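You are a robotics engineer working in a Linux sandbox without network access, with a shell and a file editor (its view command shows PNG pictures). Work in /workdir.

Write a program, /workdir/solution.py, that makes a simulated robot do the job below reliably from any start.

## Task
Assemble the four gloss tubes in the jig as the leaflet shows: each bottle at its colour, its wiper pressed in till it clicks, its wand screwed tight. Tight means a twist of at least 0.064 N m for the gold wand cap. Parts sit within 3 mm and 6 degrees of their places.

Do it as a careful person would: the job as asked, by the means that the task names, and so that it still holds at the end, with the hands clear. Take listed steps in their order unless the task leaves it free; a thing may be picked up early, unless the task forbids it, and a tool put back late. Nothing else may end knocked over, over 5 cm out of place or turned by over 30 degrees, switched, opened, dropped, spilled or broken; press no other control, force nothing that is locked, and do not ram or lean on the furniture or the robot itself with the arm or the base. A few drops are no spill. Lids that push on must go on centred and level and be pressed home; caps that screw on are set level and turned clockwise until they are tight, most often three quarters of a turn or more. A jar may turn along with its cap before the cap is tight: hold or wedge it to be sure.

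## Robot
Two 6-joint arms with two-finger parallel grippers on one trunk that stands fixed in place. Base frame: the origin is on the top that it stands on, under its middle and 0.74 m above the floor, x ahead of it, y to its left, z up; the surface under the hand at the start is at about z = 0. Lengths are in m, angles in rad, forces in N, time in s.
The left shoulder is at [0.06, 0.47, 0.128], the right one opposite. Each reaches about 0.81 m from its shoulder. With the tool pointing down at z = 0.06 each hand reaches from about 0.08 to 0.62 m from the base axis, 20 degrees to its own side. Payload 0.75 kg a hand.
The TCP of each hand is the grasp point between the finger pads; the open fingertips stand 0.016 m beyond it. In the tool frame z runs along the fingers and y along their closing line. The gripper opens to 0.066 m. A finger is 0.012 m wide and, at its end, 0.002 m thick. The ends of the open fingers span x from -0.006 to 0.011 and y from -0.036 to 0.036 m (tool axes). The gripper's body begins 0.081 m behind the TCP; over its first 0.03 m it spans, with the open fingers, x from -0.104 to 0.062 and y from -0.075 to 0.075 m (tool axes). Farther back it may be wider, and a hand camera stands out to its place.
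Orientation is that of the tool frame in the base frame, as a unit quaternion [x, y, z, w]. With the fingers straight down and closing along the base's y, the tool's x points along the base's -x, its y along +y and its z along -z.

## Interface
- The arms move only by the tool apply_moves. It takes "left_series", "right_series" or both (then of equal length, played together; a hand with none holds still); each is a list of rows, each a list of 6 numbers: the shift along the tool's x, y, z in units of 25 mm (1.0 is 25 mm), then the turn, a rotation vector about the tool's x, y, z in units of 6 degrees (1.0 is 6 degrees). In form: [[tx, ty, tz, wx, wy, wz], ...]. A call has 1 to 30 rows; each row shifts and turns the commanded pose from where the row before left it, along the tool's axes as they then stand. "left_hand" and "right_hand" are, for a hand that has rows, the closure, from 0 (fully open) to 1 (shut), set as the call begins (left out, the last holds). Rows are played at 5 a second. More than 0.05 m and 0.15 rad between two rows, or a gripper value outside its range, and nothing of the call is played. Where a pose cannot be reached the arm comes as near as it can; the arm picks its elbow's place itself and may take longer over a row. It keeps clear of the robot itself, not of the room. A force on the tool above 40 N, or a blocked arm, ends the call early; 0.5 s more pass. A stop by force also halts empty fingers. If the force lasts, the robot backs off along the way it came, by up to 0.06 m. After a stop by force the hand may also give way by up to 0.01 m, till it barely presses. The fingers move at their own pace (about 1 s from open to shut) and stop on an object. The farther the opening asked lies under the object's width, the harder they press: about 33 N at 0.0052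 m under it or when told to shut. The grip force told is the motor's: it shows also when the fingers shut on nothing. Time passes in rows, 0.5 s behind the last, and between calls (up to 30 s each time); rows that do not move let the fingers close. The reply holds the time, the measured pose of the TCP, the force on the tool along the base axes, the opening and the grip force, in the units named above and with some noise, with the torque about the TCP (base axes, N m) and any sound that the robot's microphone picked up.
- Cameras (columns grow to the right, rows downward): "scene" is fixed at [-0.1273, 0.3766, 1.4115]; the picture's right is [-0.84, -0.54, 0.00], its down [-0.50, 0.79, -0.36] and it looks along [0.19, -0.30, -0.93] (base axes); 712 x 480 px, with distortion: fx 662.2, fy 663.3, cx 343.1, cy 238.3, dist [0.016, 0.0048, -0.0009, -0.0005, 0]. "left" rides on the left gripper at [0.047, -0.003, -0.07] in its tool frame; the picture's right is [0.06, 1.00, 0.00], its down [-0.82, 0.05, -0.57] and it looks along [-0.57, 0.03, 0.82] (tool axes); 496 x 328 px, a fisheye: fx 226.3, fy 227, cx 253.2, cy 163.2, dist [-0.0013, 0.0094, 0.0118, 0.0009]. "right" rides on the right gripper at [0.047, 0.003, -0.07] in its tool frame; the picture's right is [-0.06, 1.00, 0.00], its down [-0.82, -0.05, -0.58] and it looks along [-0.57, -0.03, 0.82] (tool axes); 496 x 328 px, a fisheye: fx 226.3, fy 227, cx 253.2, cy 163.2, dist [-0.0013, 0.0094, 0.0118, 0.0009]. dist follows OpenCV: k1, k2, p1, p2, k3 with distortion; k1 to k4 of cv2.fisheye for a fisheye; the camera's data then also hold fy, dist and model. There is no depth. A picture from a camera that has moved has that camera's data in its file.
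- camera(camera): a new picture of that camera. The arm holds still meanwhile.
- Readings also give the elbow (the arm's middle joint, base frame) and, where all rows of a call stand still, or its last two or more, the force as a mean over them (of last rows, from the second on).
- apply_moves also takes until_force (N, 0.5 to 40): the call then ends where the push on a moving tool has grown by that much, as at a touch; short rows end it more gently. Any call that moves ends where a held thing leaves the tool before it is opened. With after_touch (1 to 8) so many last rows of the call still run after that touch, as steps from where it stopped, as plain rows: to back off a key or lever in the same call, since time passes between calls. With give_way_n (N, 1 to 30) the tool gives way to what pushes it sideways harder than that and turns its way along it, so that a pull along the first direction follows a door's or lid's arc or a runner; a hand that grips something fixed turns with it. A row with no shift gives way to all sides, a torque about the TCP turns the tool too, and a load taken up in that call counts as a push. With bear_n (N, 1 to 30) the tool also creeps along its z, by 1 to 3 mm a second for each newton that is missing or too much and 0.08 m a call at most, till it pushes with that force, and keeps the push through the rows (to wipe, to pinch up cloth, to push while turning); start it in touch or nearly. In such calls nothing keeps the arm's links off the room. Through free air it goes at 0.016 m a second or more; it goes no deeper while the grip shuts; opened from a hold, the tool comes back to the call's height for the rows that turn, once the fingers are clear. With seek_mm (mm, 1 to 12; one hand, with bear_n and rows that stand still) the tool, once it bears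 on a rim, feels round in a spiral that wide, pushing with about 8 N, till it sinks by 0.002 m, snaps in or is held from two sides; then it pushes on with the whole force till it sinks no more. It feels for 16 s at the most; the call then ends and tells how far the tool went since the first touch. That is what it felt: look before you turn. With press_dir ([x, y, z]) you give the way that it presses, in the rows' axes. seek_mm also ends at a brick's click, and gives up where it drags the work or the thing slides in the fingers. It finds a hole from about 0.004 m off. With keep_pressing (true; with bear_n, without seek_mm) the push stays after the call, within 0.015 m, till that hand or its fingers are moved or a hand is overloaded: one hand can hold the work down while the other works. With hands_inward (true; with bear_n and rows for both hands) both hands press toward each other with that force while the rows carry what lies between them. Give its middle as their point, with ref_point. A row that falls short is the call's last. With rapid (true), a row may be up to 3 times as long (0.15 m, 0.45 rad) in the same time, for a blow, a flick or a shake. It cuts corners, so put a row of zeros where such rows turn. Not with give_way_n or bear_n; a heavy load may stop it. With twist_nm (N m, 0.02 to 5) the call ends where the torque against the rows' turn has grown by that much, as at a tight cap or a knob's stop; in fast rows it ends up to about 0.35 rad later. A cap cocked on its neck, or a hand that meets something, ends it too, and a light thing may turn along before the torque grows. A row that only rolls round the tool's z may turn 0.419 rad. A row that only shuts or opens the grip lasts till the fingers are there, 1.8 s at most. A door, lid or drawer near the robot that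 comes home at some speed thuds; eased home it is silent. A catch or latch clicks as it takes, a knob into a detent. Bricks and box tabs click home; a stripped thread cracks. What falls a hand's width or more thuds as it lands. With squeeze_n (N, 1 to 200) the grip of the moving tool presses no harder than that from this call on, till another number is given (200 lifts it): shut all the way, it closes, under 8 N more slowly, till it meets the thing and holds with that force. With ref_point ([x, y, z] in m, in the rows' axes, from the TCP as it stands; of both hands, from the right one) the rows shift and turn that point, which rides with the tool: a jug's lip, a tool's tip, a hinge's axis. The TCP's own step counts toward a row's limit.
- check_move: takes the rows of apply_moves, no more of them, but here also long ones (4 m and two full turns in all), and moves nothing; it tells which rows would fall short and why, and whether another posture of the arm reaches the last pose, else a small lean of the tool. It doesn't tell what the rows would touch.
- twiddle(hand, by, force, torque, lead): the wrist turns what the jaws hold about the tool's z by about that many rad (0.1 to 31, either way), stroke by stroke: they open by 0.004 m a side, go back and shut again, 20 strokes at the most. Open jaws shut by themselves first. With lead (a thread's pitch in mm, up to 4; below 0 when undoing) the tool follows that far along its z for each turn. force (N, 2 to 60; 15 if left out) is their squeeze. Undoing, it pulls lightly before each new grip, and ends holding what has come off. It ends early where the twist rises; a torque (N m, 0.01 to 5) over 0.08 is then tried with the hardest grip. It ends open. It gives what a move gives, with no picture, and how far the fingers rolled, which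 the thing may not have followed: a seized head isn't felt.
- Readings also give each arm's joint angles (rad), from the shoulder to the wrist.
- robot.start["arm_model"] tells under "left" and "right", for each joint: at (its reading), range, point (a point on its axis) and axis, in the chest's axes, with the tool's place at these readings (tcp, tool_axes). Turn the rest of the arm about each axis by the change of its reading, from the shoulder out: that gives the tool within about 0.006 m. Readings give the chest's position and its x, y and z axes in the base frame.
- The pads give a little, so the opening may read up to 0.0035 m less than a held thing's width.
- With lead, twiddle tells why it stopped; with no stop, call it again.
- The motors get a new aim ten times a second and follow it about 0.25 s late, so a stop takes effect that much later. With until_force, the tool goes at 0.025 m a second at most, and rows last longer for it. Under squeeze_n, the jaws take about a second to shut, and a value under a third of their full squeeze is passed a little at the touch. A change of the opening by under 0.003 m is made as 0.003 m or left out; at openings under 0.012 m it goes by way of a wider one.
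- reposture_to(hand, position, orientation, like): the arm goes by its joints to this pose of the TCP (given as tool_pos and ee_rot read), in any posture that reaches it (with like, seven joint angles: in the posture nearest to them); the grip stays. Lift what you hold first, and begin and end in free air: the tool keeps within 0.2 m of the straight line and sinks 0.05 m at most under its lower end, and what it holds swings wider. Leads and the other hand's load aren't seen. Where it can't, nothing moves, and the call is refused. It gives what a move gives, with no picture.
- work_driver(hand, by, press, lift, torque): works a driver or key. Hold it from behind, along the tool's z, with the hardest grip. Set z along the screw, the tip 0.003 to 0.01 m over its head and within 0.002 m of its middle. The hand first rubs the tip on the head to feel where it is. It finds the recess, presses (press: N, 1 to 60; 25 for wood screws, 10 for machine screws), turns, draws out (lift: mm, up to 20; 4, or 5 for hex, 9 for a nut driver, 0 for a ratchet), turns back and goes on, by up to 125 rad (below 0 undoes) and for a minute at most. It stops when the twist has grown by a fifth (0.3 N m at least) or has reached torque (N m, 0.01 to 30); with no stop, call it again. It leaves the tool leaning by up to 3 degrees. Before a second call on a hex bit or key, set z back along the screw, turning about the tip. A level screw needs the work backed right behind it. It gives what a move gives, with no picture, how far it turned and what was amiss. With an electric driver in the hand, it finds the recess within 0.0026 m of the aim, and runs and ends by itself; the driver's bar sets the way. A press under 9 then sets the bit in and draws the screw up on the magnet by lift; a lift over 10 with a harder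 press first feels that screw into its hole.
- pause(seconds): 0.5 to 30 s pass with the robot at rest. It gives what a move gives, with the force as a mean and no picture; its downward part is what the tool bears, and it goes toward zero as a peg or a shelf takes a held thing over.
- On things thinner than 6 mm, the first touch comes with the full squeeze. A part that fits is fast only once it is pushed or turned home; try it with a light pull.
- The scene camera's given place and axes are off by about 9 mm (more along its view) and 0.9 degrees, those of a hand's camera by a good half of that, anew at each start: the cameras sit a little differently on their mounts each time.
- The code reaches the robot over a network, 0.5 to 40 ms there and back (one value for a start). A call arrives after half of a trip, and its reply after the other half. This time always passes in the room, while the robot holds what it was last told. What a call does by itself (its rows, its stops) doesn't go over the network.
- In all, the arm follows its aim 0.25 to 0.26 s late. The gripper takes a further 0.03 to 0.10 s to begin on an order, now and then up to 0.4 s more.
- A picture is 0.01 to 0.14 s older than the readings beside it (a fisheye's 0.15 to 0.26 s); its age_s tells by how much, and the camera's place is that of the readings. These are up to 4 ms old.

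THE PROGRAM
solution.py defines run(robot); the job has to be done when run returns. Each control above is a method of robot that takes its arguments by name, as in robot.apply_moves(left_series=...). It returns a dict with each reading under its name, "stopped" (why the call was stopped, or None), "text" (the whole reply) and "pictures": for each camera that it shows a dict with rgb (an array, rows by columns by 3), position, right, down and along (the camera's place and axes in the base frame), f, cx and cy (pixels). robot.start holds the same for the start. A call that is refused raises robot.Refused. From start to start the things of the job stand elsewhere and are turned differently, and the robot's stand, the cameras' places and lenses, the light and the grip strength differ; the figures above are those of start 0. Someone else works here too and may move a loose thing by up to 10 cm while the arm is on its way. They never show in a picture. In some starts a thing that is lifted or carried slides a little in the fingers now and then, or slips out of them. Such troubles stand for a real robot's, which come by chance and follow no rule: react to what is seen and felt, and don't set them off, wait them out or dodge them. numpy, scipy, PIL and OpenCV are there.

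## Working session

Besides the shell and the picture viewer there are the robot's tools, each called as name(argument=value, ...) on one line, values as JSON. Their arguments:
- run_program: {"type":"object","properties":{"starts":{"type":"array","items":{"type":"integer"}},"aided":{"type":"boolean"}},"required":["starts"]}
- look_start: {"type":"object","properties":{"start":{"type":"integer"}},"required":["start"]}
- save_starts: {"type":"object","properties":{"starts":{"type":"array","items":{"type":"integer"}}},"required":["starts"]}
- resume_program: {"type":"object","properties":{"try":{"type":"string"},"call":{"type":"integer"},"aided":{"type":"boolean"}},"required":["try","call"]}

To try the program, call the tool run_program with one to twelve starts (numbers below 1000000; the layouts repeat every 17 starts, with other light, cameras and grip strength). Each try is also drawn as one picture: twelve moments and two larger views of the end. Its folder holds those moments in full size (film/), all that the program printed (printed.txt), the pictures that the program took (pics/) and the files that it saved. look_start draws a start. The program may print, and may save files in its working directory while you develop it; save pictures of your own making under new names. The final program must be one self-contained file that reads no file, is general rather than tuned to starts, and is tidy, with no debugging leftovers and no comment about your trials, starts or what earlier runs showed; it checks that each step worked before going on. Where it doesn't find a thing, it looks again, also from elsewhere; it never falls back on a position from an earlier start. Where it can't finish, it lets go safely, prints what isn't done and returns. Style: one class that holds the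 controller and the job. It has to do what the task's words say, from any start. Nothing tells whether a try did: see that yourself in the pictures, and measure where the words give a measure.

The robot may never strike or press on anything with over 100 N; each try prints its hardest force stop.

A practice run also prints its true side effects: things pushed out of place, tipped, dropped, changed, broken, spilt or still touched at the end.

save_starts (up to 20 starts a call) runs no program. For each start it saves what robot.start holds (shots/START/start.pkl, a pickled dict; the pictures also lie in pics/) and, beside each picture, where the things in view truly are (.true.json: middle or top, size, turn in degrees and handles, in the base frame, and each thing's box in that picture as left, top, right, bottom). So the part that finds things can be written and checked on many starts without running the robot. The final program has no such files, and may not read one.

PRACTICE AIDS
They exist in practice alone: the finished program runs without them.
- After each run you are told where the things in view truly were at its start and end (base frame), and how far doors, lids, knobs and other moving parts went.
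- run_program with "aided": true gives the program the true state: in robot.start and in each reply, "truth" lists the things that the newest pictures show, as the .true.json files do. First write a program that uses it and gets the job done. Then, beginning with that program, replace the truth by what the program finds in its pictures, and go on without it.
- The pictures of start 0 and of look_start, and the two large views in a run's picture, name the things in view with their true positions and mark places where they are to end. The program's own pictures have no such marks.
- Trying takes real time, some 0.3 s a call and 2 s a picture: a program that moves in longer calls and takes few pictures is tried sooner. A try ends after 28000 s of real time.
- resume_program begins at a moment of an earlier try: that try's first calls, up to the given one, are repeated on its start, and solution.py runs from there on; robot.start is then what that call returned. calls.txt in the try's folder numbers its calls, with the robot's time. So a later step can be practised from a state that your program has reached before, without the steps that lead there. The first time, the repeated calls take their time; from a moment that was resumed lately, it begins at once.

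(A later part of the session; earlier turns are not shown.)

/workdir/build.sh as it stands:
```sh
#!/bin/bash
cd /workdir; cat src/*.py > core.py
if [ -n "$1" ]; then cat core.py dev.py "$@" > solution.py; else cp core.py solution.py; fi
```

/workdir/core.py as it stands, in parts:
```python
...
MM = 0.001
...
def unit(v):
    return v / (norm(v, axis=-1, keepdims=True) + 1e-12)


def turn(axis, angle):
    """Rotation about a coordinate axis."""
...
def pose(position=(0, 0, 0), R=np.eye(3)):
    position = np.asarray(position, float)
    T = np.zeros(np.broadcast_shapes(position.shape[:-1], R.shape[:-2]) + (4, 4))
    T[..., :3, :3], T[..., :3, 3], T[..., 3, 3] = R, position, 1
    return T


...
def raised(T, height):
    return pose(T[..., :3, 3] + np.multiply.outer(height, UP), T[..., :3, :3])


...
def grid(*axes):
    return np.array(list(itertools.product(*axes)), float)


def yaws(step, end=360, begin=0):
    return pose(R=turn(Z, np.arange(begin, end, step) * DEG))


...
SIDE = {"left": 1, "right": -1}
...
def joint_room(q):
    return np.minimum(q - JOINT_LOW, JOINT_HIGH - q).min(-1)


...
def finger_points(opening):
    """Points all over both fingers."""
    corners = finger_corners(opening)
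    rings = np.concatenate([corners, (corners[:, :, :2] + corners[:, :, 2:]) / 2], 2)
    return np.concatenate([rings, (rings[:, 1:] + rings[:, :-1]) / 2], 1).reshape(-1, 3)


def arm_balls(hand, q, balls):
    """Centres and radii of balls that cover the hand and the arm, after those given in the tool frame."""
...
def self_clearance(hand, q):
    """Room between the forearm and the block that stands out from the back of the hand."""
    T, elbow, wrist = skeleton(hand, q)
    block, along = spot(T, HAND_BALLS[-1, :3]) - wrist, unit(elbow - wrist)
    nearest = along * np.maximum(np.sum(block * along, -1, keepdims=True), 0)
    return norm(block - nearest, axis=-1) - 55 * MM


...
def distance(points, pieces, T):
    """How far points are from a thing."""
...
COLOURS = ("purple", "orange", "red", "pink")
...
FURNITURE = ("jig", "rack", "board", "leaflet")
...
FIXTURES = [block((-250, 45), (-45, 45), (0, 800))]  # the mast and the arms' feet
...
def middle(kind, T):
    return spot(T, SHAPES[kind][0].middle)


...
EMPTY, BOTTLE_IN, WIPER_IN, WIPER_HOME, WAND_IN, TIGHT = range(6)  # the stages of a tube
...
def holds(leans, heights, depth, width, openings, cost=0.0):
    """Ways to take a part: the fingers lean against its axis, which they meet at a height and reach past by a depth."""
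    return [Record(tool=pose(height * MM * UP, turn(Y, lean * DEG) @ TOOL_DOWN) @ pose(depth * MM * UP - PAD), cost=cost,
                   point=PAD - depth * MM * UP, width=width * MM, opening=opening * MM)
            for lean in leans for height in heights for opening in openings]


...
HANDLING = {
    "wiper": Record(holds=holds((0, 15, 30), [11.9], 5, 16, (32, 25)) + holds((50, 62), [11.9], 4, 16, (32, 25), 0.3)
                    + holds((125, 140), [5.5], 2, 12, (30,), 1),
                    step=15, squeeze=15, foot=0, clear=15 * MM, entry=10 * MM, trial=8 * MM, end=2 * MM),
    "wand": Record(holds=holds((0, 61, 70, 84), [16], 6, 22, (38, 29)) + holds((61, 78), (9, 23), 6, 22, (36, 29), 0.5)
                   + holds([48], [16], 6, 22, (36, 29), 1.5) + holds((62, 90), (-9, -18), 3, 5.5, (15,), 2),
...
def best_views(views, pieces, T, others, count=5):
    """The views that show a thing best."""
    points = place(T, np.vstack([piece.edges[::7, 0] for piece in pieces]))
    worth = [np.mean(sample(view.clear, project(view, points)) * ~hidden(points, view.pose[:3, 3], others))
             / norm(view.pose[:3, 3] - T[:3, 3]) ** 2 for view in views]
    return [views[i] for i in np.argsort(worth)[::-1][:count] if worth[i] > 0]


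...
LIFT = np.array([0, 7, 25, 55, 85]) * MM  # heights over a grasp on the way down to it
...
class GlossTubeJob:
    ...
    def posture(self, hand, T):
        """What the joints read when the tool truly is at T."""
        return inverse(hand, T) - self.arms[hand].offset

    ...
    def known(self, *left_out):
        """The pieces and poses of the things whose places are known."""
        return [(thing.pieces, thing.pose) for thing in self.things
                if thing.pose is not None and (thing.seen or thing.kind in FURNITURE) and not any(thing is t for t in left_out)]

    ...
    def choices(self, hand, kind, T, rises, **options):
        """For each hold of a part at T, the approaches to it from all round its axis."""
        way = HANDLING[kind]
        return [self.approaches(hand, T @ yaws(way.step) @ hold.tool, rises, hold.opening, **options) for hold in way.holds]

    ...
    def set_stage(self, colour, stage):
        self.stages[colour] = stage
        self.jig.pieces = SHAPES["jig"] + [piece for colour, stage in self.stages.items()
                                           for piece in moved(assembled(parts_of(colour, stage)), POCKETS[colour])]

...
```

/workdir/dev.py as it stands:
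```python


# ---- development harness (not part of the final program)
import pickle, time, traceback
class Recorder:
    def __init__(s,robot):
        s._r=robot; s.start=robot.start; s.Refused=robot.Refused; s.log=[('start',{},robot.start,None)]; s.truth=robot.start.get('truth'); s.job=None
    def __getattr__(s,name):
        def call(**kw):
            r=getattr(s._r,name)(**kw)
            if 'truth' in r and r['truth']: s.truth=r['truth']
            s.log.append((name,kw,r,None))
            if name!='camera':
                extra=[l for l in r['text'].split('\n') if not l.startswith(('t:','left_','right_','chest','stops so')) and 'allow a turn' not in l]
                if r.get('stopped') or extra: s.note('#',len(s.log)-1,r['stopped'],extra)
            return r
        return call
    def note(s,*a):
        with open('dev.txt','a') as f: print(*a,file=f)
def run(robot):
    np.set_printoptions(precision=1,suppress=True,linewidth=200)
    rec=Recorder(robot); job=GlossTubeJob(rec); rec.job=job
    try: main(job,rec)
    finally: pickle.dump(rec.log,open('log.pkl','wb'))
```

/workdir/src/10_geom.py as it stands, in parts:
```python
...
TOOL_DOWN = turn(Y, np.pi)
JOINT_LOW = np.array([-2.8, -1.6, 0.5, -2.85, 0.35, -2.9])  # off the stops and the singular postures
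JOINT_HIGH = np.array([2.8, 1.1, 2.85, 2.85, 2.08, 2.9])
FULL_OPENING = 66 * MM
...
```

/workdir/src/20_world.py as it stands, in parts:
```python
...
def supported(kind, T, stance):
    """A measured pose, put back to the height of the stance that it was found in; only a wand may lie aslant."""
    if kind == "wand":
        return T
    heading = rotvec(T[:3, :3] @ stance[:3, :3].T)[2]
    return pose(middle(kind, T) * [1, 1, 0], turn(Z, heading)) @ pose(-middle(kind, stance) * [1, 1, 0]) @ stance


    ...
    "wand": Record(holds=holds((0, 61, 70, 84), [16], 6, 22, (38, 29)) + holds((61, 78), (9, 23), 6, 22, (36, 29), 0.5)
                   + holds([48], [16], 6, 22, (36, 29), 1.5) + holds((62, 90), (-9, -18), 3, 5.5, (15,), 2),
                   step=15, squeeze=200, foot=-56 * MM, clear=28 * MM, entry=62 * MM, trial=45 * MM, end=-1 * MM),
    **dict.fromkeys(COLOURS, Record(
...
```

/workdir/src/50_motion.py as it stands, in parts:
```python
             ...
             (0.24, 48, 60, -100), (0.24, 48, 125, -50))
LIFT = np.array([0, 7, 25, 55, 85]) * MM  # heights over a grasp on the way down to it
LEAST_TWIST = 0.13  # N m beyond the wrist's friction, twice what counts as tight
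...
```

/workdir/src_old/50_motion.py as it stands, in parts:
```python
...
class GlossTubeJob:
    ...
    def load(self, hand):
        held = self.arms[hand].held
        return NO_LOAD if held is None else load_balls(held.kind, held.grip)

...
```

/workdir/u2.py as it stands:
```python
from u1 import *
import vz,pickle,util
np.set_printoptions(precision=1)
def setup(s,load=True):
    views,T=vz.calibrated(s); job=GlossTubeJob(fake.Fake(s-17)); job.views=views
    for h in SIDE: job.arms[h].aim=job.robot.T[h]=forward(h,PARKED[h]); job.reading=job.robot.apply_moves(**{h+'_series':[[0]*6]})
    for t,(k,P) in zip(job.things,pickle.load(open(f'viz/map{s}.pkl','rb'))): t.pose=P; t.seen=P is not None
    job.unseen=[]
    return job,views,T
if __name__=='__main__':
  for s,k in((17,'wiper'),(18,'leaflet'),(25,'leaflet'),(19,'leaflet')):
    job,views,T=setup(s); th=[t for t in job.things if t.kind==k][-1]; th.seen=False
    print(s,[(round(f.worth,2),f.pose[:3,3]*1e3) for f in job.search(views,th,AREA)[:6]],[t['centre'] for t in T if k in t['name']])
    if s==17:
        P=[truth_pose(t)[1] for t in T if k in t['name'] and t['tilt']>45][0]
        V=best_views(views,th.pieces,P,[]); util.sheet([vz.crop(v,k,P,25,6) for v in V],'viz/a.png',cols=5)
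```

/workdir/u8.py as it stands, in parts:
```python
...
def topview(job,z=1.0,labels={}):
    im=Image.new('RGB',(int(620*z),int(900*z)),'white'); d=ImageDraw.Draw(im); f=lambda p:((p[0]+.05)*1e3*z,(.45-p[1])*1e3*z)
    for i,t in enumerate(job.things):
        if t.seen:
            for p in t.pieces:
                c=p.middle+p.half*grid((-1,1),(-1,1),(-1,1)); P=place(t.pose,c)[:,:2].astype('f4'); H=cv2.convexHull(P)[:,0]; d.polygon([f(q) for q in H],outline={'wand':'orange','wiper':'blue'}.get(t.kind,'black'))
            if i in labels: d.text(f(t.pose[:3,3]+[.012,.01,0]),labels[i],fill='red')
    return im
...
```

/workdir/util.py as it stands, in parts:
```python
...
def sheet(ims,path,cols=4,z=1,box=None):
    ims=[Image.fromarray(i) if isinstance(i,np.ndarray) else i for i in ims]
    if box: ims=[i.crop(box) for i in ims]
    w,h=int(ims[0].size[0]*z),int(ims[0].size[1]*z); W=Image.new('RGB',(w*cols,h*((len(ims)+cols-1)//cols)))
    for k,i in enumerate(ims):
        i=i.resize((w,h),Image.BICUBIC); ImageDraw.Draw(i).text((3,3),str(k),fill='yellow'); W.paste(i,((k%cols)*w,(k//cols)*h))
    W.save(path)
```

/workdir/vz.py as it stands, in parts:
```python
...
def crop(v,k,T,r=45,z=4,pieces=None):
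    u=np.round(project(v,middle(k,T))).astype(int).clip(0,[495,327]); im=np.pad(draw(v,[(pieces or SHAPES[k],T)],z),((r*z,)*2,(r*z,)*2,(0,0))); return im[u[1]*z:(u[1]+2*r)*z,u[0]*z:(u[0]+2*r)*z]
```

```bash
cd /workdir; cat > v2.py <<'E'
from u2 import *
from u8 import topview
np.set_printoptions(precision=1)
from PIL import Image,ImageDraw
ims=[]
for s in map(int,sys.argv[1:]):
    job,views,T=setup(s); lab={}
    job.things=[t for t in job.things if t.kind in(*FURNITURE,'wand')]
    for c in COLOURS: job.set_stage(c,WIPER_HOME)
    for i,t in enumerate(job.things):
        if t.kind=='wand' and abs(t.pose[2,2])<.5:
            m=middle('wand',t.pose); a=unit(t.pose[:3,2]*[1,1,0]); R=turn(Z,np.arctan2(a[1],a[0]))@turn(Y,np.pi/2)
            m[2]=.011 if m[2]<.015 else .019; t.pose=pose(m-R@[0,0,.0155],R)
    for i,t in enumerate(job.things):
        if t.kind=='wand':
            C=np.array([[a.cost.min() for a in job.choices(h,'wand',t.pose,LIFT,ignore=t)] for h in SIDE]).min(0); lab[i]='%.1f/%.1f'%(C[:-4].min(),C[-4:].min())
            if C[:-4].min()>5: print(s,t.pose[:3,3]*1e3,t.pose[:3,2],lab[i])
    ims.append(topview(job,.6,lab))
util.sheet(ims,'viz/a.png',cols=6)
E
OMP_NUM_THREADS=1 timeout 550 python3 v2.py $(seq 17 33)
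```

```text
17 [ 431.8 -159.6   11. ] [-0.5  0.9  0. ] inf/1.6
18 [ 395.8 -260.8   11. ] [-0.9  0.4  0. ] inf/0.7
19 [ 368.9 -149.4   11. ] [-0.2  1.   0. ] inf/3.6
20 [ 376.6 -286.4   11. ] [0.8 0.6 0. ] inf/3.4
21 [ 372.4 -331.5   11. ] [-1.   0.1  0. ] inf/0.5
21 [287.9 -84.7  11. ] [0.4 0.9 0. ] inf/inf
21 [ 371.  -168.8   11. ] [-0.2 -1.   0. ] inf/3.6
22 [289.2  86.9  11. ] [-0.5 -0.9  0. ] inf/0.5
23 [350. 100.  11.] [-0.5 -0.9  0. ] inf/0.5
23 [ 348.7 -343.3   11. ] [-0.9  0.4  0. ] inf/0.4
23 [281.  -71.8  11. ] [ 1.  -0.1  0. ] inf/inf
24 [ 343.2 -377.4   11. ] [0.9 0.4 0. ] inf/1.8
24 [ 424.7 -337.8   11. ] [0.7 0.7 0. ] inf/4.5
25 [368.6 111.2  11. ] [-1.  -0.3  0. ] inf/1.9
25 [ 328.4 -315.2   11. ] [ 1. -0.  0.] 5.6/8.4
26 [299.4 -89.9  11. ] [0.5 0.9 0. ] inf/1.8
26 [ 273.9 -304.7   11. ] [-0.8  0.6  0. ] inf/0.4
26 [ 169.2 -247.5   19. ] [0.6 0.8 0. ] inf/1.4
27 [ 430.  -123.2   11. ] [ 0.2 -1.   0. ] inf/0.6
27 [ 350. -134.   11.] [0.8 0.6 0. ] inf/4.8
28 [  75.8 -108.5   11. ] [-1.   0.2  0. ] inf/0.5
29 [ 189.1 -151.4   11. ] [0.6 0.8 0. ] inf/1.3
29 [ 341.8 -382.4   11. ] [-0.9 -0.3  0. ] inf/1.7
29 [ 357.5 -302.6   11. ] [0.1 1.  0. ] inf/8.8
29 [ 287.2 -115.3   11. ] [1.  0.1 0. ] inf/2.7
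30 [ 300.  -408.9   11. ] [1. 0. 0.] inf/2.5
30 [ 204.3 -116.7   11. ] [1.  0.2 0. ] inf/2.2
30 [ 311.3 -278.4   11. ] [ 0.1 -1.   0. ] inf/5.9
31 [ 249.3 -122.6   19. ] [0. 1. 0.] inf/4.0
32 [ 317.7 -326.3   11. ] [0.5 0.9 0. ] 5.9/4.4
32 [ 243.5 -176.4   19. ] [-0.3 -1.   0. ] inf/4.9
33 [ 299.6 -308.1   19. ] [-0.2  1.   0. ] inf/2.1
33 [283.7 -72.2  11. ] [ 1.  -0.1  0. ] inf/2.1
```

```bash
cd /workdir; cat > v3.py <<'E'
from u2 import *
np.set_printoptions(precision=2)
def parts(job,h,q,opening,ign):
    balls=np.pad(finger_points(opening),((0,0),(0,1)))
    c,r=arm_balls(h,q,balls); r[len(balls):]+=.005; out={'floor':(c[:,2]-r).min(),'self':self_clearance(h,q)+.02}
    for t in job.things:
        if t.seen and t is not ign: d=distance(c,t.pieces,t.pose)-r; out[t.kind+str(np.argmin(d)-len(balls))]=d.min()
    for i,p in enumerate(FIXTURES): d=distance(c,[p],np.eye(4))-r; out['fix%d_%d'%(i,np.argmin(d)-len(balls))]=d.min()
    return {k:round(v*1e3) for k,v in out.items() if v<.002}
for s,xy in ((18,(396,-261)),(21,(372,-331)),(22,(289,87)),(23,(350,100)),(24,(343,-377)),(26,(274,-305)),(26,(169,-247)),(27,(430,-123)),(29,(189,-151)),(30,(300,-409)),(33,(300,-308))):
    job,views,T=setup(s)
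    job.things=[t for t in job.things if t.kind in(*FURNITURE,'wand')]
    for c in COLOURS: job.set_stage(c,WIPER_HOME)
    for i,t in enumerate(job.things):
        if t.kind=='wand' and abs(t.pose[2,2])<.5:
            m=middle('wand',t.pose); a=unit(t.pose[:3,2]*[1,1,0]); R=turn(Z,np.arctan2(a[1],a[0]))@turn(Y,np.pi/2)
            m[2]=.011 if m[2]<.015 else .019; t.pose=pose(m-R@[0,0,.0155],R)
    t=min((t for t in job.things if t.kind=='wand'),key=lambda t:norm(t.pose[:2,3]*1e3-xy))
    print(s,xy,t.pose[:3,2])
    for k in (3,5,7):
      hold=HANDLING['wand'].holds[k]
      for h in SIDE:
        tools=t.pose@yaws(15)@hold.tool; tool=tools[np.argmin(tools[:,2,2])]; q=job.posture(h,raised(tool,LIFT))
        if joint_room(q).min()>-.4: print('   ',k,h,'room %.2f'%joint_room(q).min(),q[0] if joint_room(q).min()<0 else '',parts(job,h,q[0],hold.opening,t))
E
OMP_NUM_THREADS=1 timeout 550 python3 v3.py
```

```text
18 (396, -261) [-0.92  0.4   0.  ]
    3 left room -0.30 [ 1.25  1.28  0.2  -0.38  1.33  0.86] {'floor': -8, 'rack-98': -15, 'wand-29': 0}
    3 right room 0.42  {'rack-87': -13, 'wand-105': -1}
    5 left room -0.30 [ 1.22  1.26  0.2  -0.25  1.44  0.81] {'floor': -12, 'rack-90': -15}
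    5 right room 0.42  {'rack-123': -14, 'wand-147': -1}
    7 left room -0.30 [ 1.17  1.26  0.2  -0.07  1.61  0.75] {'floor': -16, 'rack-84': -8}
    7 right room 0.52  {'rack-123': -4, 'wand-147': -1}
21 (372, -331) [-1.    0.08  0.  ]
    3 left room -0.30 [ 1.33  1.29  0.2  -0.48  1.49  1.25] {'floor': -14, 'rack-21': -3, 'wand-16': -1}
    3 right room 0.08  {'rack-43': -10}
    5 left room -0.30 [ 1.29  1.28  0.2  -0.33  1.54  1.2 ] {'floor': -18, 'rack-97': -3, 'wand-13': -2}
    5 right room 0.17  {'rack-9': -9}
    7 left room -0.30 [ 1.24  1.26  0.2  -0.1   1.64  1.15] {'floor': -22, 'jig4': -7, 'rack-135': -3, 'wand-59': -8}
    7 right room 0.40  {'rack-9': -10}
22 (289, 87) [-0.5  -0.87  0.  ]
    3 left room 0.38  {'jig5': -20}
    3 right room 0.24  {'jig5': -20}
    5 left room 0.48  {'jig5': -13}
    5 right room 0.40  {'jig5': -13}
    7 left room 0.59  {'jig4': -4}
    7 right room 0.08  {'jig4': -4}
23 (350, 100) [-0.51 -0.86  0.  ]
    3 left room 0.37  {'jig3': -8}
    3 right room 0.33  {'jig3': -8}
    5 left room 0.44  {'jig4': -9}
    5 right room 0.26  {'jig4': -9}
    7 left room 0.53  {'jig4': -4}
    7 right room -0.30 [ 1.1   1.22  0.2  -0.01  1.62  0.07] {'jig4': -6}
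24 (343, -377) [0.91 0.42 0.  ]
    3 left room -0.30 [ 1.12  1.3   0.2   0.51  1.65 -1.55] {'floor': -18, 'jig6': -21}
    3 right room -0.17 [ 0.35  0.41  1.82 -0.04  1.42  3.07] {'rack-88': -14}
    5 left room -0.30 [ 1.15  1.28  0.2   0.35  1.65 -1.52] {'floor': -22, 'jig5': -16}
    5 right room -0.17 [ 0.34  0.3   1.94 -0.03  1.25  3.07] {'rack-124': -15}
    7 left room -0.30 [ 1.21  1.27  0.2   0.1   1.67 -1.49] {'floor': -25, 'jig5': -14}
    7 right room -0.14 [ 0.33  0.15  2.13 -0.01  0.97  3.04] {'rack-124': -5}
26 (274, -305) [-0.78  0.63  0.  ]
    3 left room -0.30 [ 1.4   1.28  0.2  -0.34  1.29  0.75] {'floor': -7, 'rack-4': -14}
    3 right room 0.46  {'rack5': -14}
    5 left room -0.30 [ 1.37  1.26  0.2  -0.22  1.41  0.69] {'floor': -11, 'rack-92': -15}
    5 right room 0.46  {'rack-124': -13}
    7 left room -0.30 [ 1.33  1.26  0.2  -0.06  1.61  0.64] {'floor': -16, 'rack-138': -12}
    7 right room 0.44  {'rack-124': -7}
26 (169, -247) [0.59 0.81 0.  ]
    3 left room -0.30 [ 1.29  1.26  0.2   0.4   1.38 -0.92] {'rack5': -22}
    3 right room -0.15 [ 1.06  0.26  2.03  0.06  1.35 -3.05] {'rack5': -17}
    5 left room -0.30 [ 1.33  1.24  0.2   0.27  1.48 -0.87] {'rack-45': -15}
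    5 right room -0.14 [ 1.07  0.16  2.13  0.05  1.2  -3.04] {'rack-51': -13}
    7 left room -0.30 [ 1.39  1.23  0.2   0.08  1.64 -0.81] {'floor': -2, 'rack-45': -7}
    7 right room -0.10 [ 1.09 -0.01  2.31  0.02  0.94 -3.  ] {'rack-51': -12}
27 (430, -123) [ 0.17 -0.99  0.  ]
    3 left room -0.30 [ 1.07  1.29  0.2  -0.19  2.13  2.75] {'floor': -14, 'jig3': -30}
    3 right room 0.55  {'rack-39': -3}
    5 left room -0.30 [ 1.05  1.27  0.2  -0.13  2.    2.76] {'floor': -15, 'jig3': -24}
    5 right room 0.57  {'rack-43': -3}
    7 left room -0.30 [ 1.03  1.25  0.2  -0.04  1.79  2.77] {'floor': -12, 'jig-59': -15}
    7 right room 0.51  {'rack-43': -5}
29 (189, -151) [0.61 0.79 0.  ]
    3 left room 0.19  {'jig5': -7}
    3 right room -0.07 [ 1.12  0.52  1.61  0.1   1.5  -2.97] {'jig5': -7}
    5 left room -0.30 [ 1.26  1.    0.67  0.3   1.28 -1.03] {'jig5': 0}
    5 right room -0.06 [ 1.13  0.42  1.74  0.08  1.32 -2.96] {'jig5': 0}
    7 left room -0.30 [ 1.32  1.22  0.2   0.08  1.65 -0.89] {}
    7 right room -0.01 [ 1.16  0.27  1.95  0.03  1.03 -2.91] {}
30 (300, -409) [1.   0.04 0.  ]
    3 left room -0.30 [ 1.19  1.3   0.2   0.49  1.8  -1.84] {'floor': -21, 'jig1': -33, 'rack4': -1, 'wand-52': -9}
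    3 right room -0.13 [ 0.18  0.28  2.04  0.07  1.33 -3.03] {}
    5 left room -0.30 [ 1.22  1.29  0.2   0.34  1.76 -1.84] {'floor': -25, 'jig1': -31, 'rack4': 1, 'wand-52': -7}
    5 right room -0.12 [ 0.2   0.17  2.14  0.06  1.17 -3.02] {}
    7 left room -0.30 [ 1.27  1.27  0.2   0.1   1.7  -1.82] {'floor': -27, 'jig0': -30, 'wand-18': -1}
    7 right room -0.07 [ 0.22  0.01  2.32  0.02  0.91 -2.97] {}
33 (300, -308) [-0.22  0.98  0.  ]
    3 left room -0.30 [ 1.26  1.26  0.2   0.05  1.18 -0.1 ] {'floor': 1, 'rack-34': -3}
    3 right room 0.42  {'rack-7': -9}
    5 left room -0.30 [ 1.26  1.25  0.2   0.03  1.35 -0.09] {'floor': -4, 'rack-146': -4}
    5 right room 0.53  {'rack-17': -8}
    7 left room -0.30 [ 1.27  1.25  0.2   0.01  1.59 -0.08] {'floor': -10, 'rack-64': -3, 'wand-135': -4}
    7 right room 0.56  {'rack-49': -9}
```

```bash
cd /workdir; python3 - <<'E'
import pickle
s=pickle.load(open('shots/0/start.pkl','rb'))
print([j['range'] for j in s['arm_model']['left']['joints']] if 'joints' in s['arm_model']['left'] else s['arm_model']['left'])
E
python3 - <<'E'
import re
def sub(f,a,b):
    t=open(f).read(); assert t.count(a)==1,(f,a,t.count(a)); open(f,'w').write(t.replace(a,b))
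sub('/workdir/src/10_geom.py','0.35, -2.9])','0.35, -3.03])')
sub('/workdir/src/10_geom.py','2.08, 2.9])','2.08, 3.03])')
sub('/workdir/src/20_world.py','''    """A measured pose, put back to the height of the stance that it was found in; only a wand may lie aslant."""
    if kind == "wand":
        return T
''','''    """A measured pose, put back to the height and the tilt of the stance that it was found in."""
''')
sub('/workdir/src/20_world.py','''                   + holds([48], [16], 6, 22, (36, 29), 1.5) + holds((62, 90), (-9, -18), 3, 5.5, (15,), 2),
''','''                   + holds((100, 118), [16], 6, 22, (36, 29), 1) + holds((90, 112), [-10], 4, 5.5, [15], 2)
                   + holds((66, 90, 114), (-21, -34), 4, 5.5, [15], 2.5),
''')
sub('/workdir/src/50_motion.py','np.array([0, 7, 25, 55, 85])','np.array([2.5, 8, 25, 55, 85])')
E
cd /workdir; ./build.sh; sed -i 's/C\[:-4\]/C[:-8]/g; s/C\[-4:\]/C[-8:]/g' v2.py; OMP_NUM_THREADS=1 timeout 550 python3 v2.py $(seq 17 33)
```

```text
{'at': [0.97983, 0.81594, 0.0, 0.29112, 0.00052, 2.03837, 0.97878], 'range': [[-3.05433, 3.05433], [-1.81514, 1.22173], [0.0, 0.0], [0.03491, 3.10669], [-3.05433, 3.05433], [-1.8326, 2.19911], [-3.05433, 3.05433]], 'point': [[0.06, 0.47, -0.048], [0.06, 0.47, 0.0], [0.06, 0.47, 0.0], [0.2045, 0.2547, 0.1622], [0.3042, 0.1061, 0.2517], [0.354, 0.0319, 0.2964], [0.3537, 0.0322, 0.1916]], 'axis': [[0.0, 0.0, -1.0], [0.8304, 0.5572, 0.0], [0.0, 0.0, 0.0], [0.8304, 0.5572, 0.0], [-0.4984, 0.7427, -0.4473], [0.8305, 0.557, -0.0005], [0.0026, -0.003, 1.0]], 'slides': [False, False, False, False, False, False, False], 'tcp': [0.3536, 0.0325, 0.0966], 'tool_axes': [[-1.0, 0.0005, 0.0018], [0.0005, 1.0, 0.003], [-0.0018, 0.003, -1.0]]}
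19 [ 368.9 -149.4   11. ] [-0.2  1.   0. ] inf/2.4
21 [ 371.  -168.8   11. ] [-0.2 -1.   0. ] inf/3.8
23 [281.  -71.8  11. ] [ 1.  -0.1  0. ] inf/4.1
24 [ 424.7 -337.8   11. ] [0.7 0.7 0. ] inf/4.8
25 [ 328.4 -315.2   11. ] [ 1. -0.  0.] 5.2/5.0
27 [ 350. -134.   11.] [0.8 0.6 0. ] inf/3.7
29 [ 357.5 -302.6   11. ] [0.1 1.  0. ] inf/inf
29 [ 287.2 -115.3   11. ] [1.  0.1 0. ] inf/1.9
30 [ 204.3 -116.7   11. ] [1.  0.2 0. ] inf/0.7
30 [ 311.3 -278.4   11. ] [ 0.1 -1.   0. ] inf/6.2
31 [ 249.3 -122.6   19. ] [0. 1. 0.] inf/5.1
33 [ 299.6 -308.1   19. ] [-0.2  1.   0. ] 5.3/0.3
33 [283.7 -72.2  11. ] [ 1.  -0.1  0. ] inf/2.4
```

```bash
cd /workdir; sed -i 's/0.35, -3.03\])/0.35, -2.97])/; s/2.08, 3.03\])/2.08, 2.97])/' src/10_geom.py; ./build.sh; cat > v4.py <<'E'
from u2 import *
from u8 import topview
ims=[]
for s,xy in ((29,(357,-302)),(30,(311,-278)),(31,(249,-122)),(25,(328,-315)),(24,(424,-337)),(23,(281,-72))):
    job,views,T=setup(s)
    t=min((t for t in job.things if t.kind=='wand'),key=lambda t:norm(t.pose[:2,3]*1e3-xy))
    v=best_views(views,t.pieces,t.pose,job.known(t))[0]
    ims.append(vz.crop(v,'wand',t.pose,70,3))
util.sheet(ims,'viz/a.png',cols=3)
E
OMP_NUM_THREADS=1 timeout 550 python3 v4.py
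```

```text
(no output)
```

View /workdir/viz/a.png

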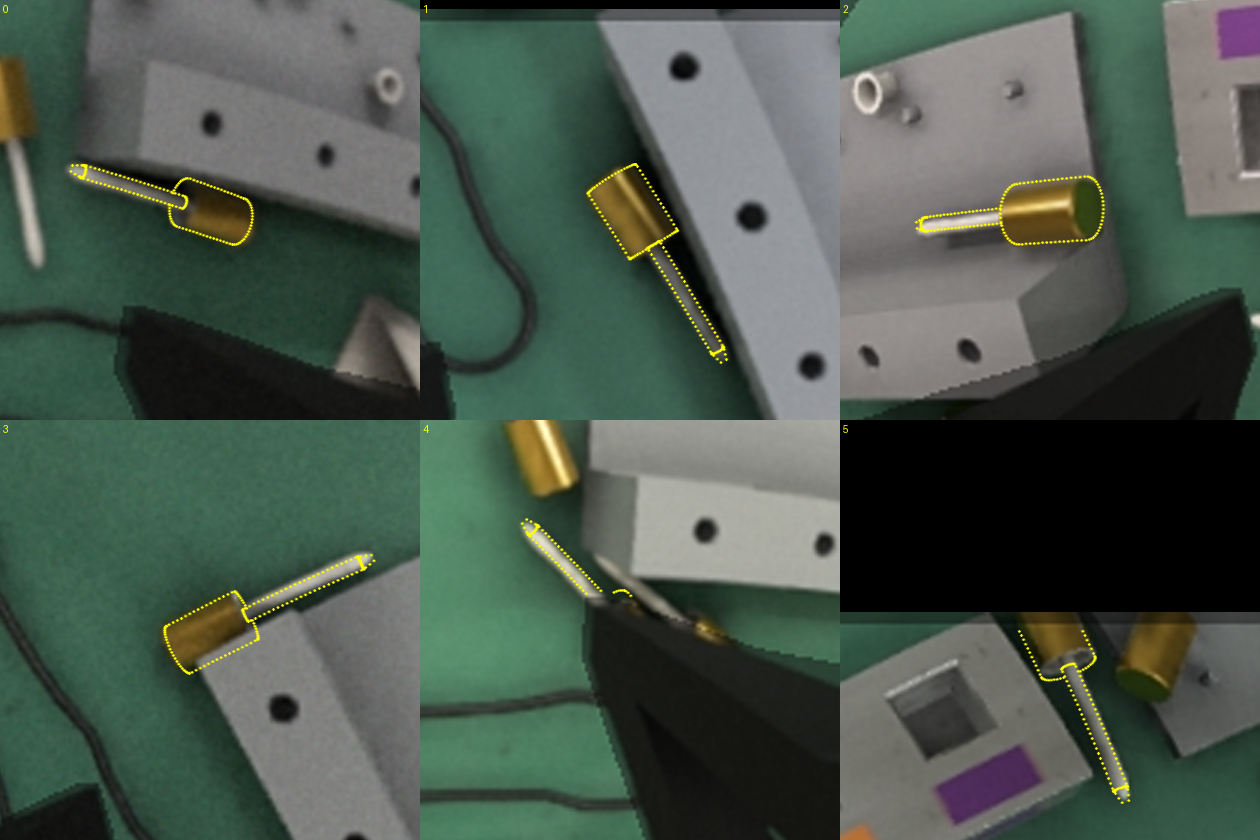

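```bash
cd /workdir; python3 - <<'E'
t=open('v3.py').read()
i=t.index('for s,xy in'); j=t.index(':\n',i)
t=t[:i]+'for s,xy in ((29,(357,-302)),(30,(311,-278)),(24,(424,-337)))'+t[j:]
i=t.index('    for k in (3,5,7)')
t=t[:i]+'''    print([ (x.kind,x.pose[:2,3]) for x in job.things if x.kind in('leaflet','rack')])
    for k in (-7,-3,-1):
      hold=HANDLING['wand'].holds[k]
      for h in ['right']:
        tools=t.pose@yaws(15)@hold.tool
        for tool in tools[tools[:,2,2]<-.6]:
          q=job.posture(h,raised(tool,LIFT))
          if joint_room(q).min()>-.4: print('   ',k,'side %.0f'%np.degrees(np.arcsin(tool[2,1])),'room %.2f'%joint_room(q).min(),q[-1] if joint_room(q).min()<0 else '',parts(job,h,q[0],hold.opening,t))
'''
open('v3.py','w').write(t)
E
OMP_NUM_THREADS=1 timeout 550 python3 v3.py
```

```text
29 (357, -302) [0.1  0.99 0.  ]
[('rack', array([ 0.29, -0.25])), ('leaflet', array([0.53, 0.  ]))]
    -7 side 45 room -0.26 [ 0.54 -0.37  2.65 -1.47  0.09 -2.81] {'rack-136': -15}
    -7 side 30 room -0.26 [ 0.42 -0.33  2.49  0.26  0.36  1.77] {'rack-97': -15}
    -7 side 15 room 0.05  {'rack-86': -15}
    -7 side 0 room 0.37  {'rack-91': -15}
    -7 side -15 room 0.67  {'rack-95': -10}
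    -7 side -30 room 0.58  {'rack-131': -3}
    -7 side -45 room 0.36  {'rack-155': -1}
    -3 side 45 room -0.02 [ 0.79 -0.29  2.54 -1.1   0.66 -2.99] {'rack-136': -15}
    -3 side 30 room -0.15 [ 0.64 -0.27  2.38 -0.55  0.71  2.68] {'rack-94': -14}
    -3 side 15 room 0.25  {'rack-97': -15}
    -3 side 0 room 0.52  {'rack-93': -15}
    -3 side -15 room 0.68  {'rack-127': -9}
    -3 side -30 room 0.43  {'rack-155': -3}
    -3 side -45 room 0.20  {'rack-155': -2}
    -1 side 45 room -0.29 [ 0.37 -0.42  2.7   1.58  0.06  0.32] {'rack-100': -13}
    -1 side 30 room -0.14 [ 0.28 -0.37  2.53  0.55  0.41  1.4 ] {'rack-136': -14}
    -1 side 15 room 0.10  {'rack-99': -15}
    -1 side 0 room 0.40  {'rack-93': -14}
    -1 side -15 room 0.68  {'rack-129': -8}
    -1 side -30 room 0.57  {'rack-107': -4}
    -1 side -45 room 0.36  {'rack-155': -3, 'wand-17': -2}
30 (311, -278) [ 0.12 -0.99  0.  ]
[('rack', array([ 0.24, -0.25])), ('leaflet', array([0.48, 0.04]))]
    -7 side 45 room 0.06  {'leaflet10': -21}
    -7 side 30 room 0.27  {'rack-47': -1}
    -7 side 15 room 0.48  {'rack11': -12}
    -7 side 0 room 0.67  {'rack11': -17}
    -7 side -15 room 0.66  {'rack11': -20}
    -7 side -30 room 0.59  {'rack11': -24}
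    -7 side -45 room 0.50  {'rack-14': -15}
    -3 side 45 room 0.20  {'rack-77': 0}
    -3 side 30 room 0.43  {'rack-77': 0}
    -3 side 15 room 0.67  {'rack-53': -8}
    -3 side 0 room 0.53  {'rack-17': -14}
    -3 side -15 room 0.29  {'rack-57': -15}
    -3 side -30 room 0.16  {'rack-19': -15}
    -3 side -45 room 0.29  {'rack-60': -15}
    -1 side 45 room 0.02  {'rack-77': 0, 'leaflet10': -16}
    -1 side 30 room 0.22  {'rack-47': -4}
    -1 side 15 room 0.43  {'rack-11': -15}
    -1 side 0 room 0.61  {'rack-13': -15}
    -1 side -15 room 0.74  {'rack11': -15}
    -1 side -30 room 0.67  {'rack11': -18}
    -1 side -45 room 0.60  {'rack-58': -15}
24 (424, -337) [0.68 0.74 0.  ]
[('rack', array([ 0.34, -0.25])), ('leaflet', array([0.57, 0.05]))]
    -7 side 45 room 0.28  {'rack-129': -15, 'wand-105': -1}
    -7 side 30 room -0.06 [ 0.51 -0.15  2.31 -0.7   0.53 -3.03] {'rack-91': -14, 'wand-103': -1}
    -7 side 15 room -0.06 [ 0.35 -0.13  2.22 -0.08  0.59  2.67] {'rack-127': -14, 'wand-149': -1}
    -7 side 0 room 0.17  {'rack-85': -12, 'wand-149': 0}
    -7 side -15 room 0.45  {'rack-85': -4, 'wand-113': 1}
    -7 side -30 room 0.71  {'rack-101': 1, 'wand-155': 1}
    -7 side -45 room 0.61  {}
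    -3 side 45 room 0.26  {'rack-93': -14}
    -3 side 30 room -0.08 [ 0.59 -0.02  2.11 -0.61  1.01 -3.05] {'rack-93': -14}
    -3 side 15 room -0.02 [ 0.44 -0.    2.01 -0.28  1.05  2.88] {'rack-87': -14}
    -3 side 0 room 0.36  {'rack-85': -7}
    -3 side -15 room 0.55  {'rack-111': 0}
    -3 side -30 room 0.54  {'rack-153': 1}
    -3 side -45 room 0.35  {'rack-153': 2}
    -1 side 45 room 0.24  {'rack-135': -10, 'wand-95': -4}
    -1 side 30 room -0.10 [ 0.47 -0.23  2.41 -0.69  0.46 -3.07] {'rack-135': -10, 'wand-137': -4}
    -1 side 15 room -0.13 [ 0.3  -0.21  2.31  0.01  0.55  2.55] {'rack-93': -10, 'wand-137': 1}
    -1 side 0 room 0.14  {'rack-129': -6}
    -1 side -15 room 0.43  {'rack-147': 1}
    -1 side -30 room 0.70  {'rack-153': 2}
    -1 side -45 room 0.63  {}
```

```bash
cd /workdir; cat > ed.py <<'E'
def sub(f,a,b):
    f='/workdir/src/'+{'g':'10_geom','w':'20_world','v':'30_vision','m':'50_motion','s':'60_seeing','j':'70_job'}[f]+'.py'
    t=open(f).read(); assert t.count(a)==1,(f,a,t.count(a)); open(f,'w').write(t.replace(a,b))
E
python3 - <<'E'
from ed import sub
sub('m','''            cost[able] += np.where(gaps.min(1) > 0.5 * MM, 5 * np.exp(-gaps[:, 1:].min(1) / (4 * MM)), np.inf)
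''','''            brush = np.maximum(0.5 - gaps.min(1) / MM, 0)  # where there is no other way, a finger may brush a neighbour
            cost[able] += np.where(brush < 4.5, 2 * brush + 5 * np.exp(-gaps[:, 1:].min(1) / (4 * MM)), np.inf)
''')
sub('w','[-10], 4, 5.5, [15], 2)','[-10], 4, 5.5, [13], 2)')
sub('w','(-21, -34), 4, 5.5, [15], 2.5)','(-21, -34), 4, 5.5, [13], 2.5)')
sub('m','spots = grid(np.arange(0.1, 0.43, 0.02)','spots = grid(np.arange(0.14, 0.43, 0.02)')
sub('m','''        room = np.min([distance(spots, pieces, T) for pieces, T in self.known() + [(FIXTURES, np.eye(4))]], 0)
''','''        room = np.min([distance(spots, pieces, T) for pieces, T in self.known()], 0)
        room = np.minimum(room, distance(spots, FIXTURES, np.eye(4)) - 0.06)
''')
E
./build.sh; sed -i 's/^        if t.kind==.wand. and abs/        if t.kind=="wand" and abs/' v2.py
python3 - <<'E'
t=open('/workdir/u2.py').read()
t=t.replace("    job.unseen=[]\n","""    job.unseen=[]
    for t in job.things:
        if t.seen and t.kind=='wand' and abs(t.pose[2,2])<.5:
            m=middle('wand',t.pose); a=unit(t.pose[:3,2]*[1,1,0]); R=turn(Z,np.arctan2(a[1],a[0]))@turn(Y,np.pi/2)
            m[2]=.011 if m[2]<.015 else .019; t.pose=pose(m-R@[0,0,.0155],R)
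""")
open('/workdir/u2.py','w').write(t)
E
(OMP_NUM_THREADS=1 C=5 timeout 550 python3 u5.py $(seq 17 25) > viz/u5a.txt 2>&1 &) ; OMP_NUM_THREADS=1 C=5 timeout 550 python3 u5.py $(seq 26 33) > viz/u5b.txt 2>&1; sleep 20; cat viz/u5a.txt viz/u5b.txt
```

```text
17 | l0.8 l0.4 l0.4 l0.1 | r0.4 r0.6 r2.7 r3.4 | | r2.6 r3.2 r3.3 RELAY[420. -44.] r3.2 r4.3 RELAY[200. -35.] l2.4 | 28s
18 | l0.3 l0.2 l0.4 l0.1 | r0.5 r0.9 r1.2 r2.0 | | l2.7 r2.6 r2.9 r3.4 RELAY[ 125. -140.] r2.6 | 19s
19 | l0.3 l0.3 l0.2 l0.2 | r0.5 r0.8 r1.3 r1.9 | | r3.2 r3.0 r2.6 r l15 s15 a90 h-34 o13 c5.9 RELAY[380.   5.] l2.1 | 39s
20 | l0.3 l0.3 l0.3 l0.2 | r0.4 l0.5 r1.4 r2.0 | | r0.3 r3.0 l4.5 r l32 s15 a61 h16 o29 c5.3 | 17s
21 | l0.3 l0.4 l0.5 l0.1 | r0.4 l0.5 r1.4 r2.0 | | r2.9 r3.4 RELAY[ 125. -160.] r2.5 r l15 s15 a90 h-10 o13 c6.2 RELAY[ 125. -160.] r2.3 r l22 s0 a112 h-10 o13 c8.3 RELAY[ 125. -160.] r3.0 | 71s
22 | l0.6 l0.3 l0.3 l0.1 | r0.4 r0.5 r0.8 r3.1 | | r2.4 r3.6 r2.8 RELAY[304.   0.] l3.2 !!no free way for the left arm | 38s
23 | l0.3 l0.3 l0.2 l0.1 | r0.4 r0.7 r1.2 l1.3 | | l2.9 l4.8 r3.5 RELAY[ 125. -160.] r2.5 r l26 s15 a112 h-10 o13 c6.0 RELAY[ 125. -160.] r2.2 | 42s
24 | l0.8 l0.4 l0.5 l0.1 | r0.4 r0.6 r0.9 r1.9 | | l2.8 r3.5 r4.4 r4.7 RELAY[ 164. -180.] r2.9 | 16s
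25 | l0.4 l0.3 l0.2 l0.1 | r0.5 r0.8 r1.3 r2.9 | | l3.1 r4.3 l2.9 RELAY[380.  25.] l2.3 r l24 s0 a114 h-34 o13 c6.2 RELAY[ 125. -160.] r2.3 | 49s
26 | l0.3 l0.2 l0.3 l0.1 | r0.7 !!no free way for the right arm r0.8 r1.1 r1.8 | | l4.5 r2.8 RELAY[260. -35.] l3.3 r3.8 RELAY[260. -35.] l3.9 r l0 s0 a90 h-34 o13 c5.2 RELAY[260. -15.] l4.2 | 52s
27 | l0.8 l0.4 l0.3 l0.1 | r0.5 r0.6 r0.9 r1.4 | | r3.1 r2.5 r l32 s15 a61 h23 o36 c5.2 r l26 s15 a112 h-10 o13 c6.4 RELAY[ 184. -100.] r2.2 | 42s
28 | l0.4 l0.2 l0.3 l0.1 | r0.4 r0.5 r0.9 r2.0 | | l2.7 r3.1 r4.7 r2.6 RELAY[280.   5.] l2.3 | 25s
29 | l0.8 l0.4 l0.3 l0.1 | r0.4 r0.4 r0.8 r1.4 | | l4.1 r4.8 r l24 s0 a114 h-34 o13 c5.1 RELAY[160. -64.] r2.9 r l30 s30 a90 h-10 o13 c11.1 RELAY[ 125. -160.] r2.8 | 41s
30 | l0.6 l0.3 l0.4 l0.1 | r0.5 r0.6 r0.9 r1.3 | | l2.5 r4.4 r4.6 RELAY[320.  65.] l2.3 r l30 s30 a90 h-10 o13 c8.8 RELAY[320. -95.] l2.6 | 47s
31 | l0.3 l0.3 l0.3 l0.2 | r0.4 r0.7 r1.0 r1.7 | | l2.4 r4.5 r4.6 RELAY[320.  85.] l2.3 r l45 s45 a90 h-10 o13 c7.0 RELAY[340. -75.] l2.1 | 40s
32 | l0.6 l0.3 l0.3 l0.2 | r0.4 r0.4 r0.7 r1.4 | | r2.6 r4.5 r5.0 r l19 s15 a78 h23 o29 c5.6 RELAY[355.  20.] l2.4 | 36s
33 | l0.3 l0.2 l0.5 l0.1 | r0.4 r0.8 r1.2 r1.9 | | l2.5 r2.9 r3.6 RELAY[ 125. -160.] r2.8 r l26 s15 a112 h-10 o13 c5.8 RELAY[ 125. -160.] r2.2 | 45s
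```

```bash
cd /workdir; (OMP_NUM_THREADS=1 timeout 550 python3 u6.py 22 > viz/a.txt 2>&1 &); OMP_NUM_THREADS=1 timeout 550 python3 u6.py 26; sleep 30; cat viz/a.txt
```

```text
['|', 'l0.3', 'l0.2', 'l0.3', 'l0.1', '|', 'r0.7']
right [ 1.79 -0.48  2.44  0.    1.18 -0.3 ] [ 0.02 -0.28  0.11] [ 1.33  0.4   1.27  0.    1.47 -1.29] [ 0.17 -0.01  0.15] [0.03 0.02]
   0 {} [0.03]
   0.1 {} [0.04]
   0.3 {} [0.04]
   0.5 {'fix0_11': -8} [-0.01]
   0.7 {'fix0_11': -43} [-0.04]
   0.9 {'fix0_11': -2} [-0.]
   1 {'fix0_11': 22} [0.02]
```

```bash
cd /workdir; cat viz/a.txt; cat shots/0/pics/000_scene.true.json 2>/dev/null | head -c 600; ls shots/0 shots/0/pics
```

```text
['|', 'l0.6', 'l0.3', 'l0.3', 'l0.1', '|', 'r0.4', 'r0.5', 'r0.8', 'r3.1', '|', '|', 'r2.4', 'r l29 s0 a61 h16 o38 c3.6', 'r2.8', 'RELAY[304.   0.]', 'l3.2']
left [ 1.59  0.01  2.11 -1.51  0.97 -1.13] [0.22 0.06 0.2 ] [ 0.98  0.31  1.56 -0.    1.27  2.03] [0.3  0.11 0.11] [0.04 0.03]
   0 {} [0.04]
   0.1 {} [0.04]
   0.3 {} [0.04]
   0.5 {} [0.04]
   0.7 {'floor': 29, 'jig-163': 15} [0.02]
   0.9 {'jig-163': 17} [0.02]
   1 {'jig-163': 26} [0.03]
{"time_s": 0.0, "things": [{"name": "capping jig", "centre": [0.318, 0.023, 0.017], "size": [0.24, 0.066, 0.034], "yaw": -90.0, "tilt": 0, "foot_top_z": [0.0, 0.034], "box": [229, 184, 301, 288]}, {"name": "pink gloss bottle", "centre": [0.382, 0.236, 0.043], "size": [0.024, 0.024, 0.073], "yaw": -86.0, "tilt": 0, "foot_top_z": [0.006, 0.079], "box": [164, 283, 185, 304]}, {"name": "red gloss bottle", "centre": [0.236, 0.378, 0.037], "size": [0.024, 0.024, 0.073], "yaw": -124.0, "tilt": 0, "foot_top_z": [0.0, 0.073], "box": [178, 380, 199, 399]}, {"name": "orange gloss bottle", "centre": [0.12shots/0:
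pics
start.pkl

shots/0/pics:
000_left.json
000_left.png
000_left.true.json
000_right.json
000_right.png
000_right.true.json
000_scene.json
000_scene.png
000_scene.true.json
```

View /workdir/start0/pics/000_scene.png

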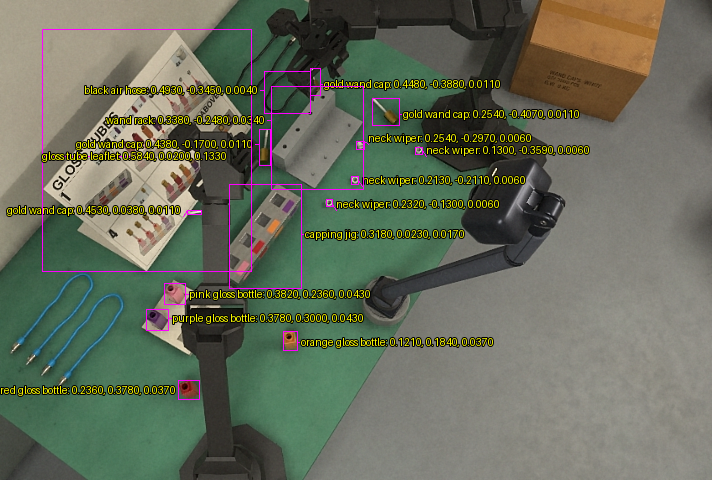

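```bash
cd /workdir; python3 - <<'E'
from ed import sub
sub('m','''        for _ in range(200):
            amounts = self.random.uniform(0.1, 0.6, 2)
            halfway = (begin + goal) / 2 + self.random.normal(0, 0.45, 6) + amounts.mean() * lift
            routes.append([begin, begin + amounts[0] * lift / 2, halfway, goal + amounts[1] * lift / 2, goal])
        for corners in routes:
''','''        for spread in np.linspace(0, 0.5, 250):
            amounts, shares = self.random.uniform(0, 0.5, 2), self.random.uniform(0, 1, 6)
            halfway = begin + shares * (goal - begin) + self.random.normal(0, spread, 6) + amounts.mean() * lift
            routes.append([begin, begin + amounts[0] * lift / 2, halfway, goal + amounts[1] * lift / 2, goal])
        for corners, yielding in zip(routes, np.linspace(0, 20 * MM, len(routes))):
''')
sub('m','''            needed = np.minimum((ends + 0.06 * np.maximum(gone - 0.03, 0)).min(1), 30 * MM)
''','''            needed = np.minimum((ends + 0.06 * np.maximum(gone - 0.03, 0)).min(1), 30 * MM - yielding)
''')
E
./build.sh; (OMP_NUM_THREADS=1 C=9 timeout 550 python3 u5.py 22 20 > viz/u5a.txt 2>&1 &) ; OMP_NUM_THREADS=1 C=9 timeout 550 python3 u5.py 26 25; sleep 5; cat viz/u5a.txt; cat runs/011_start26/calls.txt | head -5; ls runs/011_start26; python3 -c "
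import pickle
l=pickle.load(open('/workdir/runs/011_start26/log.pkl','rb'))
print(l[1][2].keys()); print(l[1][2]['text']); print([e[2].get('truth') is not None for e in l[:8]]); 
c=[e for e in l if e[0]=='camera'][1][2]; print(c.keys(), c['text'], c['truth'][:2]); p=list(c['pictures'].values())[0]; print({k:(v if k!='rgb' else v.shape) for k,v in p.items()})
"; ls runs/011_start26/pics | head
```

```text
26 | l0.3 l0.2 l0.3 l0.1 | r0.7 r0.8 r1.1 r1.8 | | l4.5 r2.8 RELAY[260. -35.] l3.3 r3.8 RELAY[260. -35.] l3.9 r5.2 RELAY[260. -15.] l4.2 | 54s
25 | l0.4 l0.3 l0.2 l0.1 | r0.5 r0.8 r1.3 r2.9 | | l3.1 r4.3 l2.9 RELAY[380.  25.] l2.3 r6.2 RELAY[ 125. -160.] r2.3 | 53s
22 | l0.6 l0.3 l0.3 l0.1 | r0.4 r0.5 r0.8 r3.1 | | r2.4 r3.6 r2.8 RELAY[304.   0.] l3.2 l4.0 RELAY[324. 280.] l3.0 | 38s
20 | l0.3 l0.3 l0.3 l0.2 | r0.4 l0.5 r1.4 r2.0 | | r0.3 r3.0 l4.5 r5.3 | 19s
1 1.8 s apply_moves
2 3.6 s apply_moves
3 3.6 s camera
4 5.5 s apply_moves
5 5.5 s camera
calls.txt
film
film.png
log.pkl
pics
printed.txt
solution.py
dict_keys(['stopped', 'text', 't', 'left_tool_pos', 'left_ee_rot', 'left_ft_force', 'left_moment', 'left_grip_width', 'left_gripper_force', 'left_joint angles', 'left_elbow', 'right_tool_pos', 'right_ee_rot', 'right_ft_force', 'right_moment', 'right_grip_width', 'right_gripper_force', 'right_joint angles', 'right_elbow', "left joints allow a turn about the tool's z of", 'chest position', 'chest axes', 'truth', 'pictures'])
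t: 1.8
left_tool_pos: [0.2711, 0.3596, 0.2376]
left_ee_rot: [0.249, 0.969, 0.0, -0.004]
left_ft_force: [4.4, -1.0, 2.4]
left_moment: [0.16, 0.14, 0.04]
left_grip_width: 0.0661
left_gripper_force: 0.0
left_joint angles: [0.482, -0.394, 0.0, 1.934, 0.002, 1.609, -0.023]
left_elbow: [0.006, 0.4979, 0.4277]
right_tool_pos: [0.3326, -0.351, 0.2565]
right_ee_rot: [0.0, 1.0, -0.003, -0.003]
right_ft_force: [1.3, 1.1, 2.0]
right_moment: [-0.06, 0.15, -0.02]
right_grip_width: 0.0661
right_gripper_force: 0.1
right_joint angles: [0.412, -0.197, 0.0, 1.693, -0.002, 1.653, 0.41]
right_elbow: [0.0602, -0.4701, 0.4339]
left joints allow a turn about the tool's z of: [2.967, -2.967]
chest position: [0.0, 0.0002, 0.1282]
chest axes: [[1.0, 0.0, 0.0], [0.0, 1.0, 0.0], [0.0, 0.0, 1.0]]
[True, True, True, True, True, True, True, True]
dict_keys(['stopped', 'text', 'taken', 'truth', 'pictures']) taken [{'name': 'capping jig', 'centre': [0.168, 0.073, 0.017], 'size': [0.24, 0.066, 0.034], 'yaw': -90.0, 'tilt': 0, 'foot_top_z': [0.0, 0.034]}, {'name': 'pink gloss bottle', 'centre': [0.22, 0.28, 0.043], 'size': [0.024, 0.024, 0.073], 'yaw': -90.0, 'tilt': 0, 'foot_top_z': [0.006, 0.079]}]
{'position': array([ 0.3616, -0.438 ,  0.2861]), 'right': array([-0.0403,  0.9991, -0.0119]), 'down': array([0.9233, 0.0419, 0.3818]), 'along': array([ 0.382 ,  0.0044, -0.9241]), 'f': 226.3, 'cx': 253.2, 'cy': 163.2, 'fy': 227.0, 'dist': array([-0.0013,  0.0094,  0.0118,  0.0009]), 'model': 'fisheye', 'age_s': 0.211, 'rgb': (328, 496, 3)}
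000_left.json
000_left.png
000_right.json
000_right.png
000_scene.json
000_scene.png
003_scene.json
003_scene.png
005_right.json
005_right.png
```

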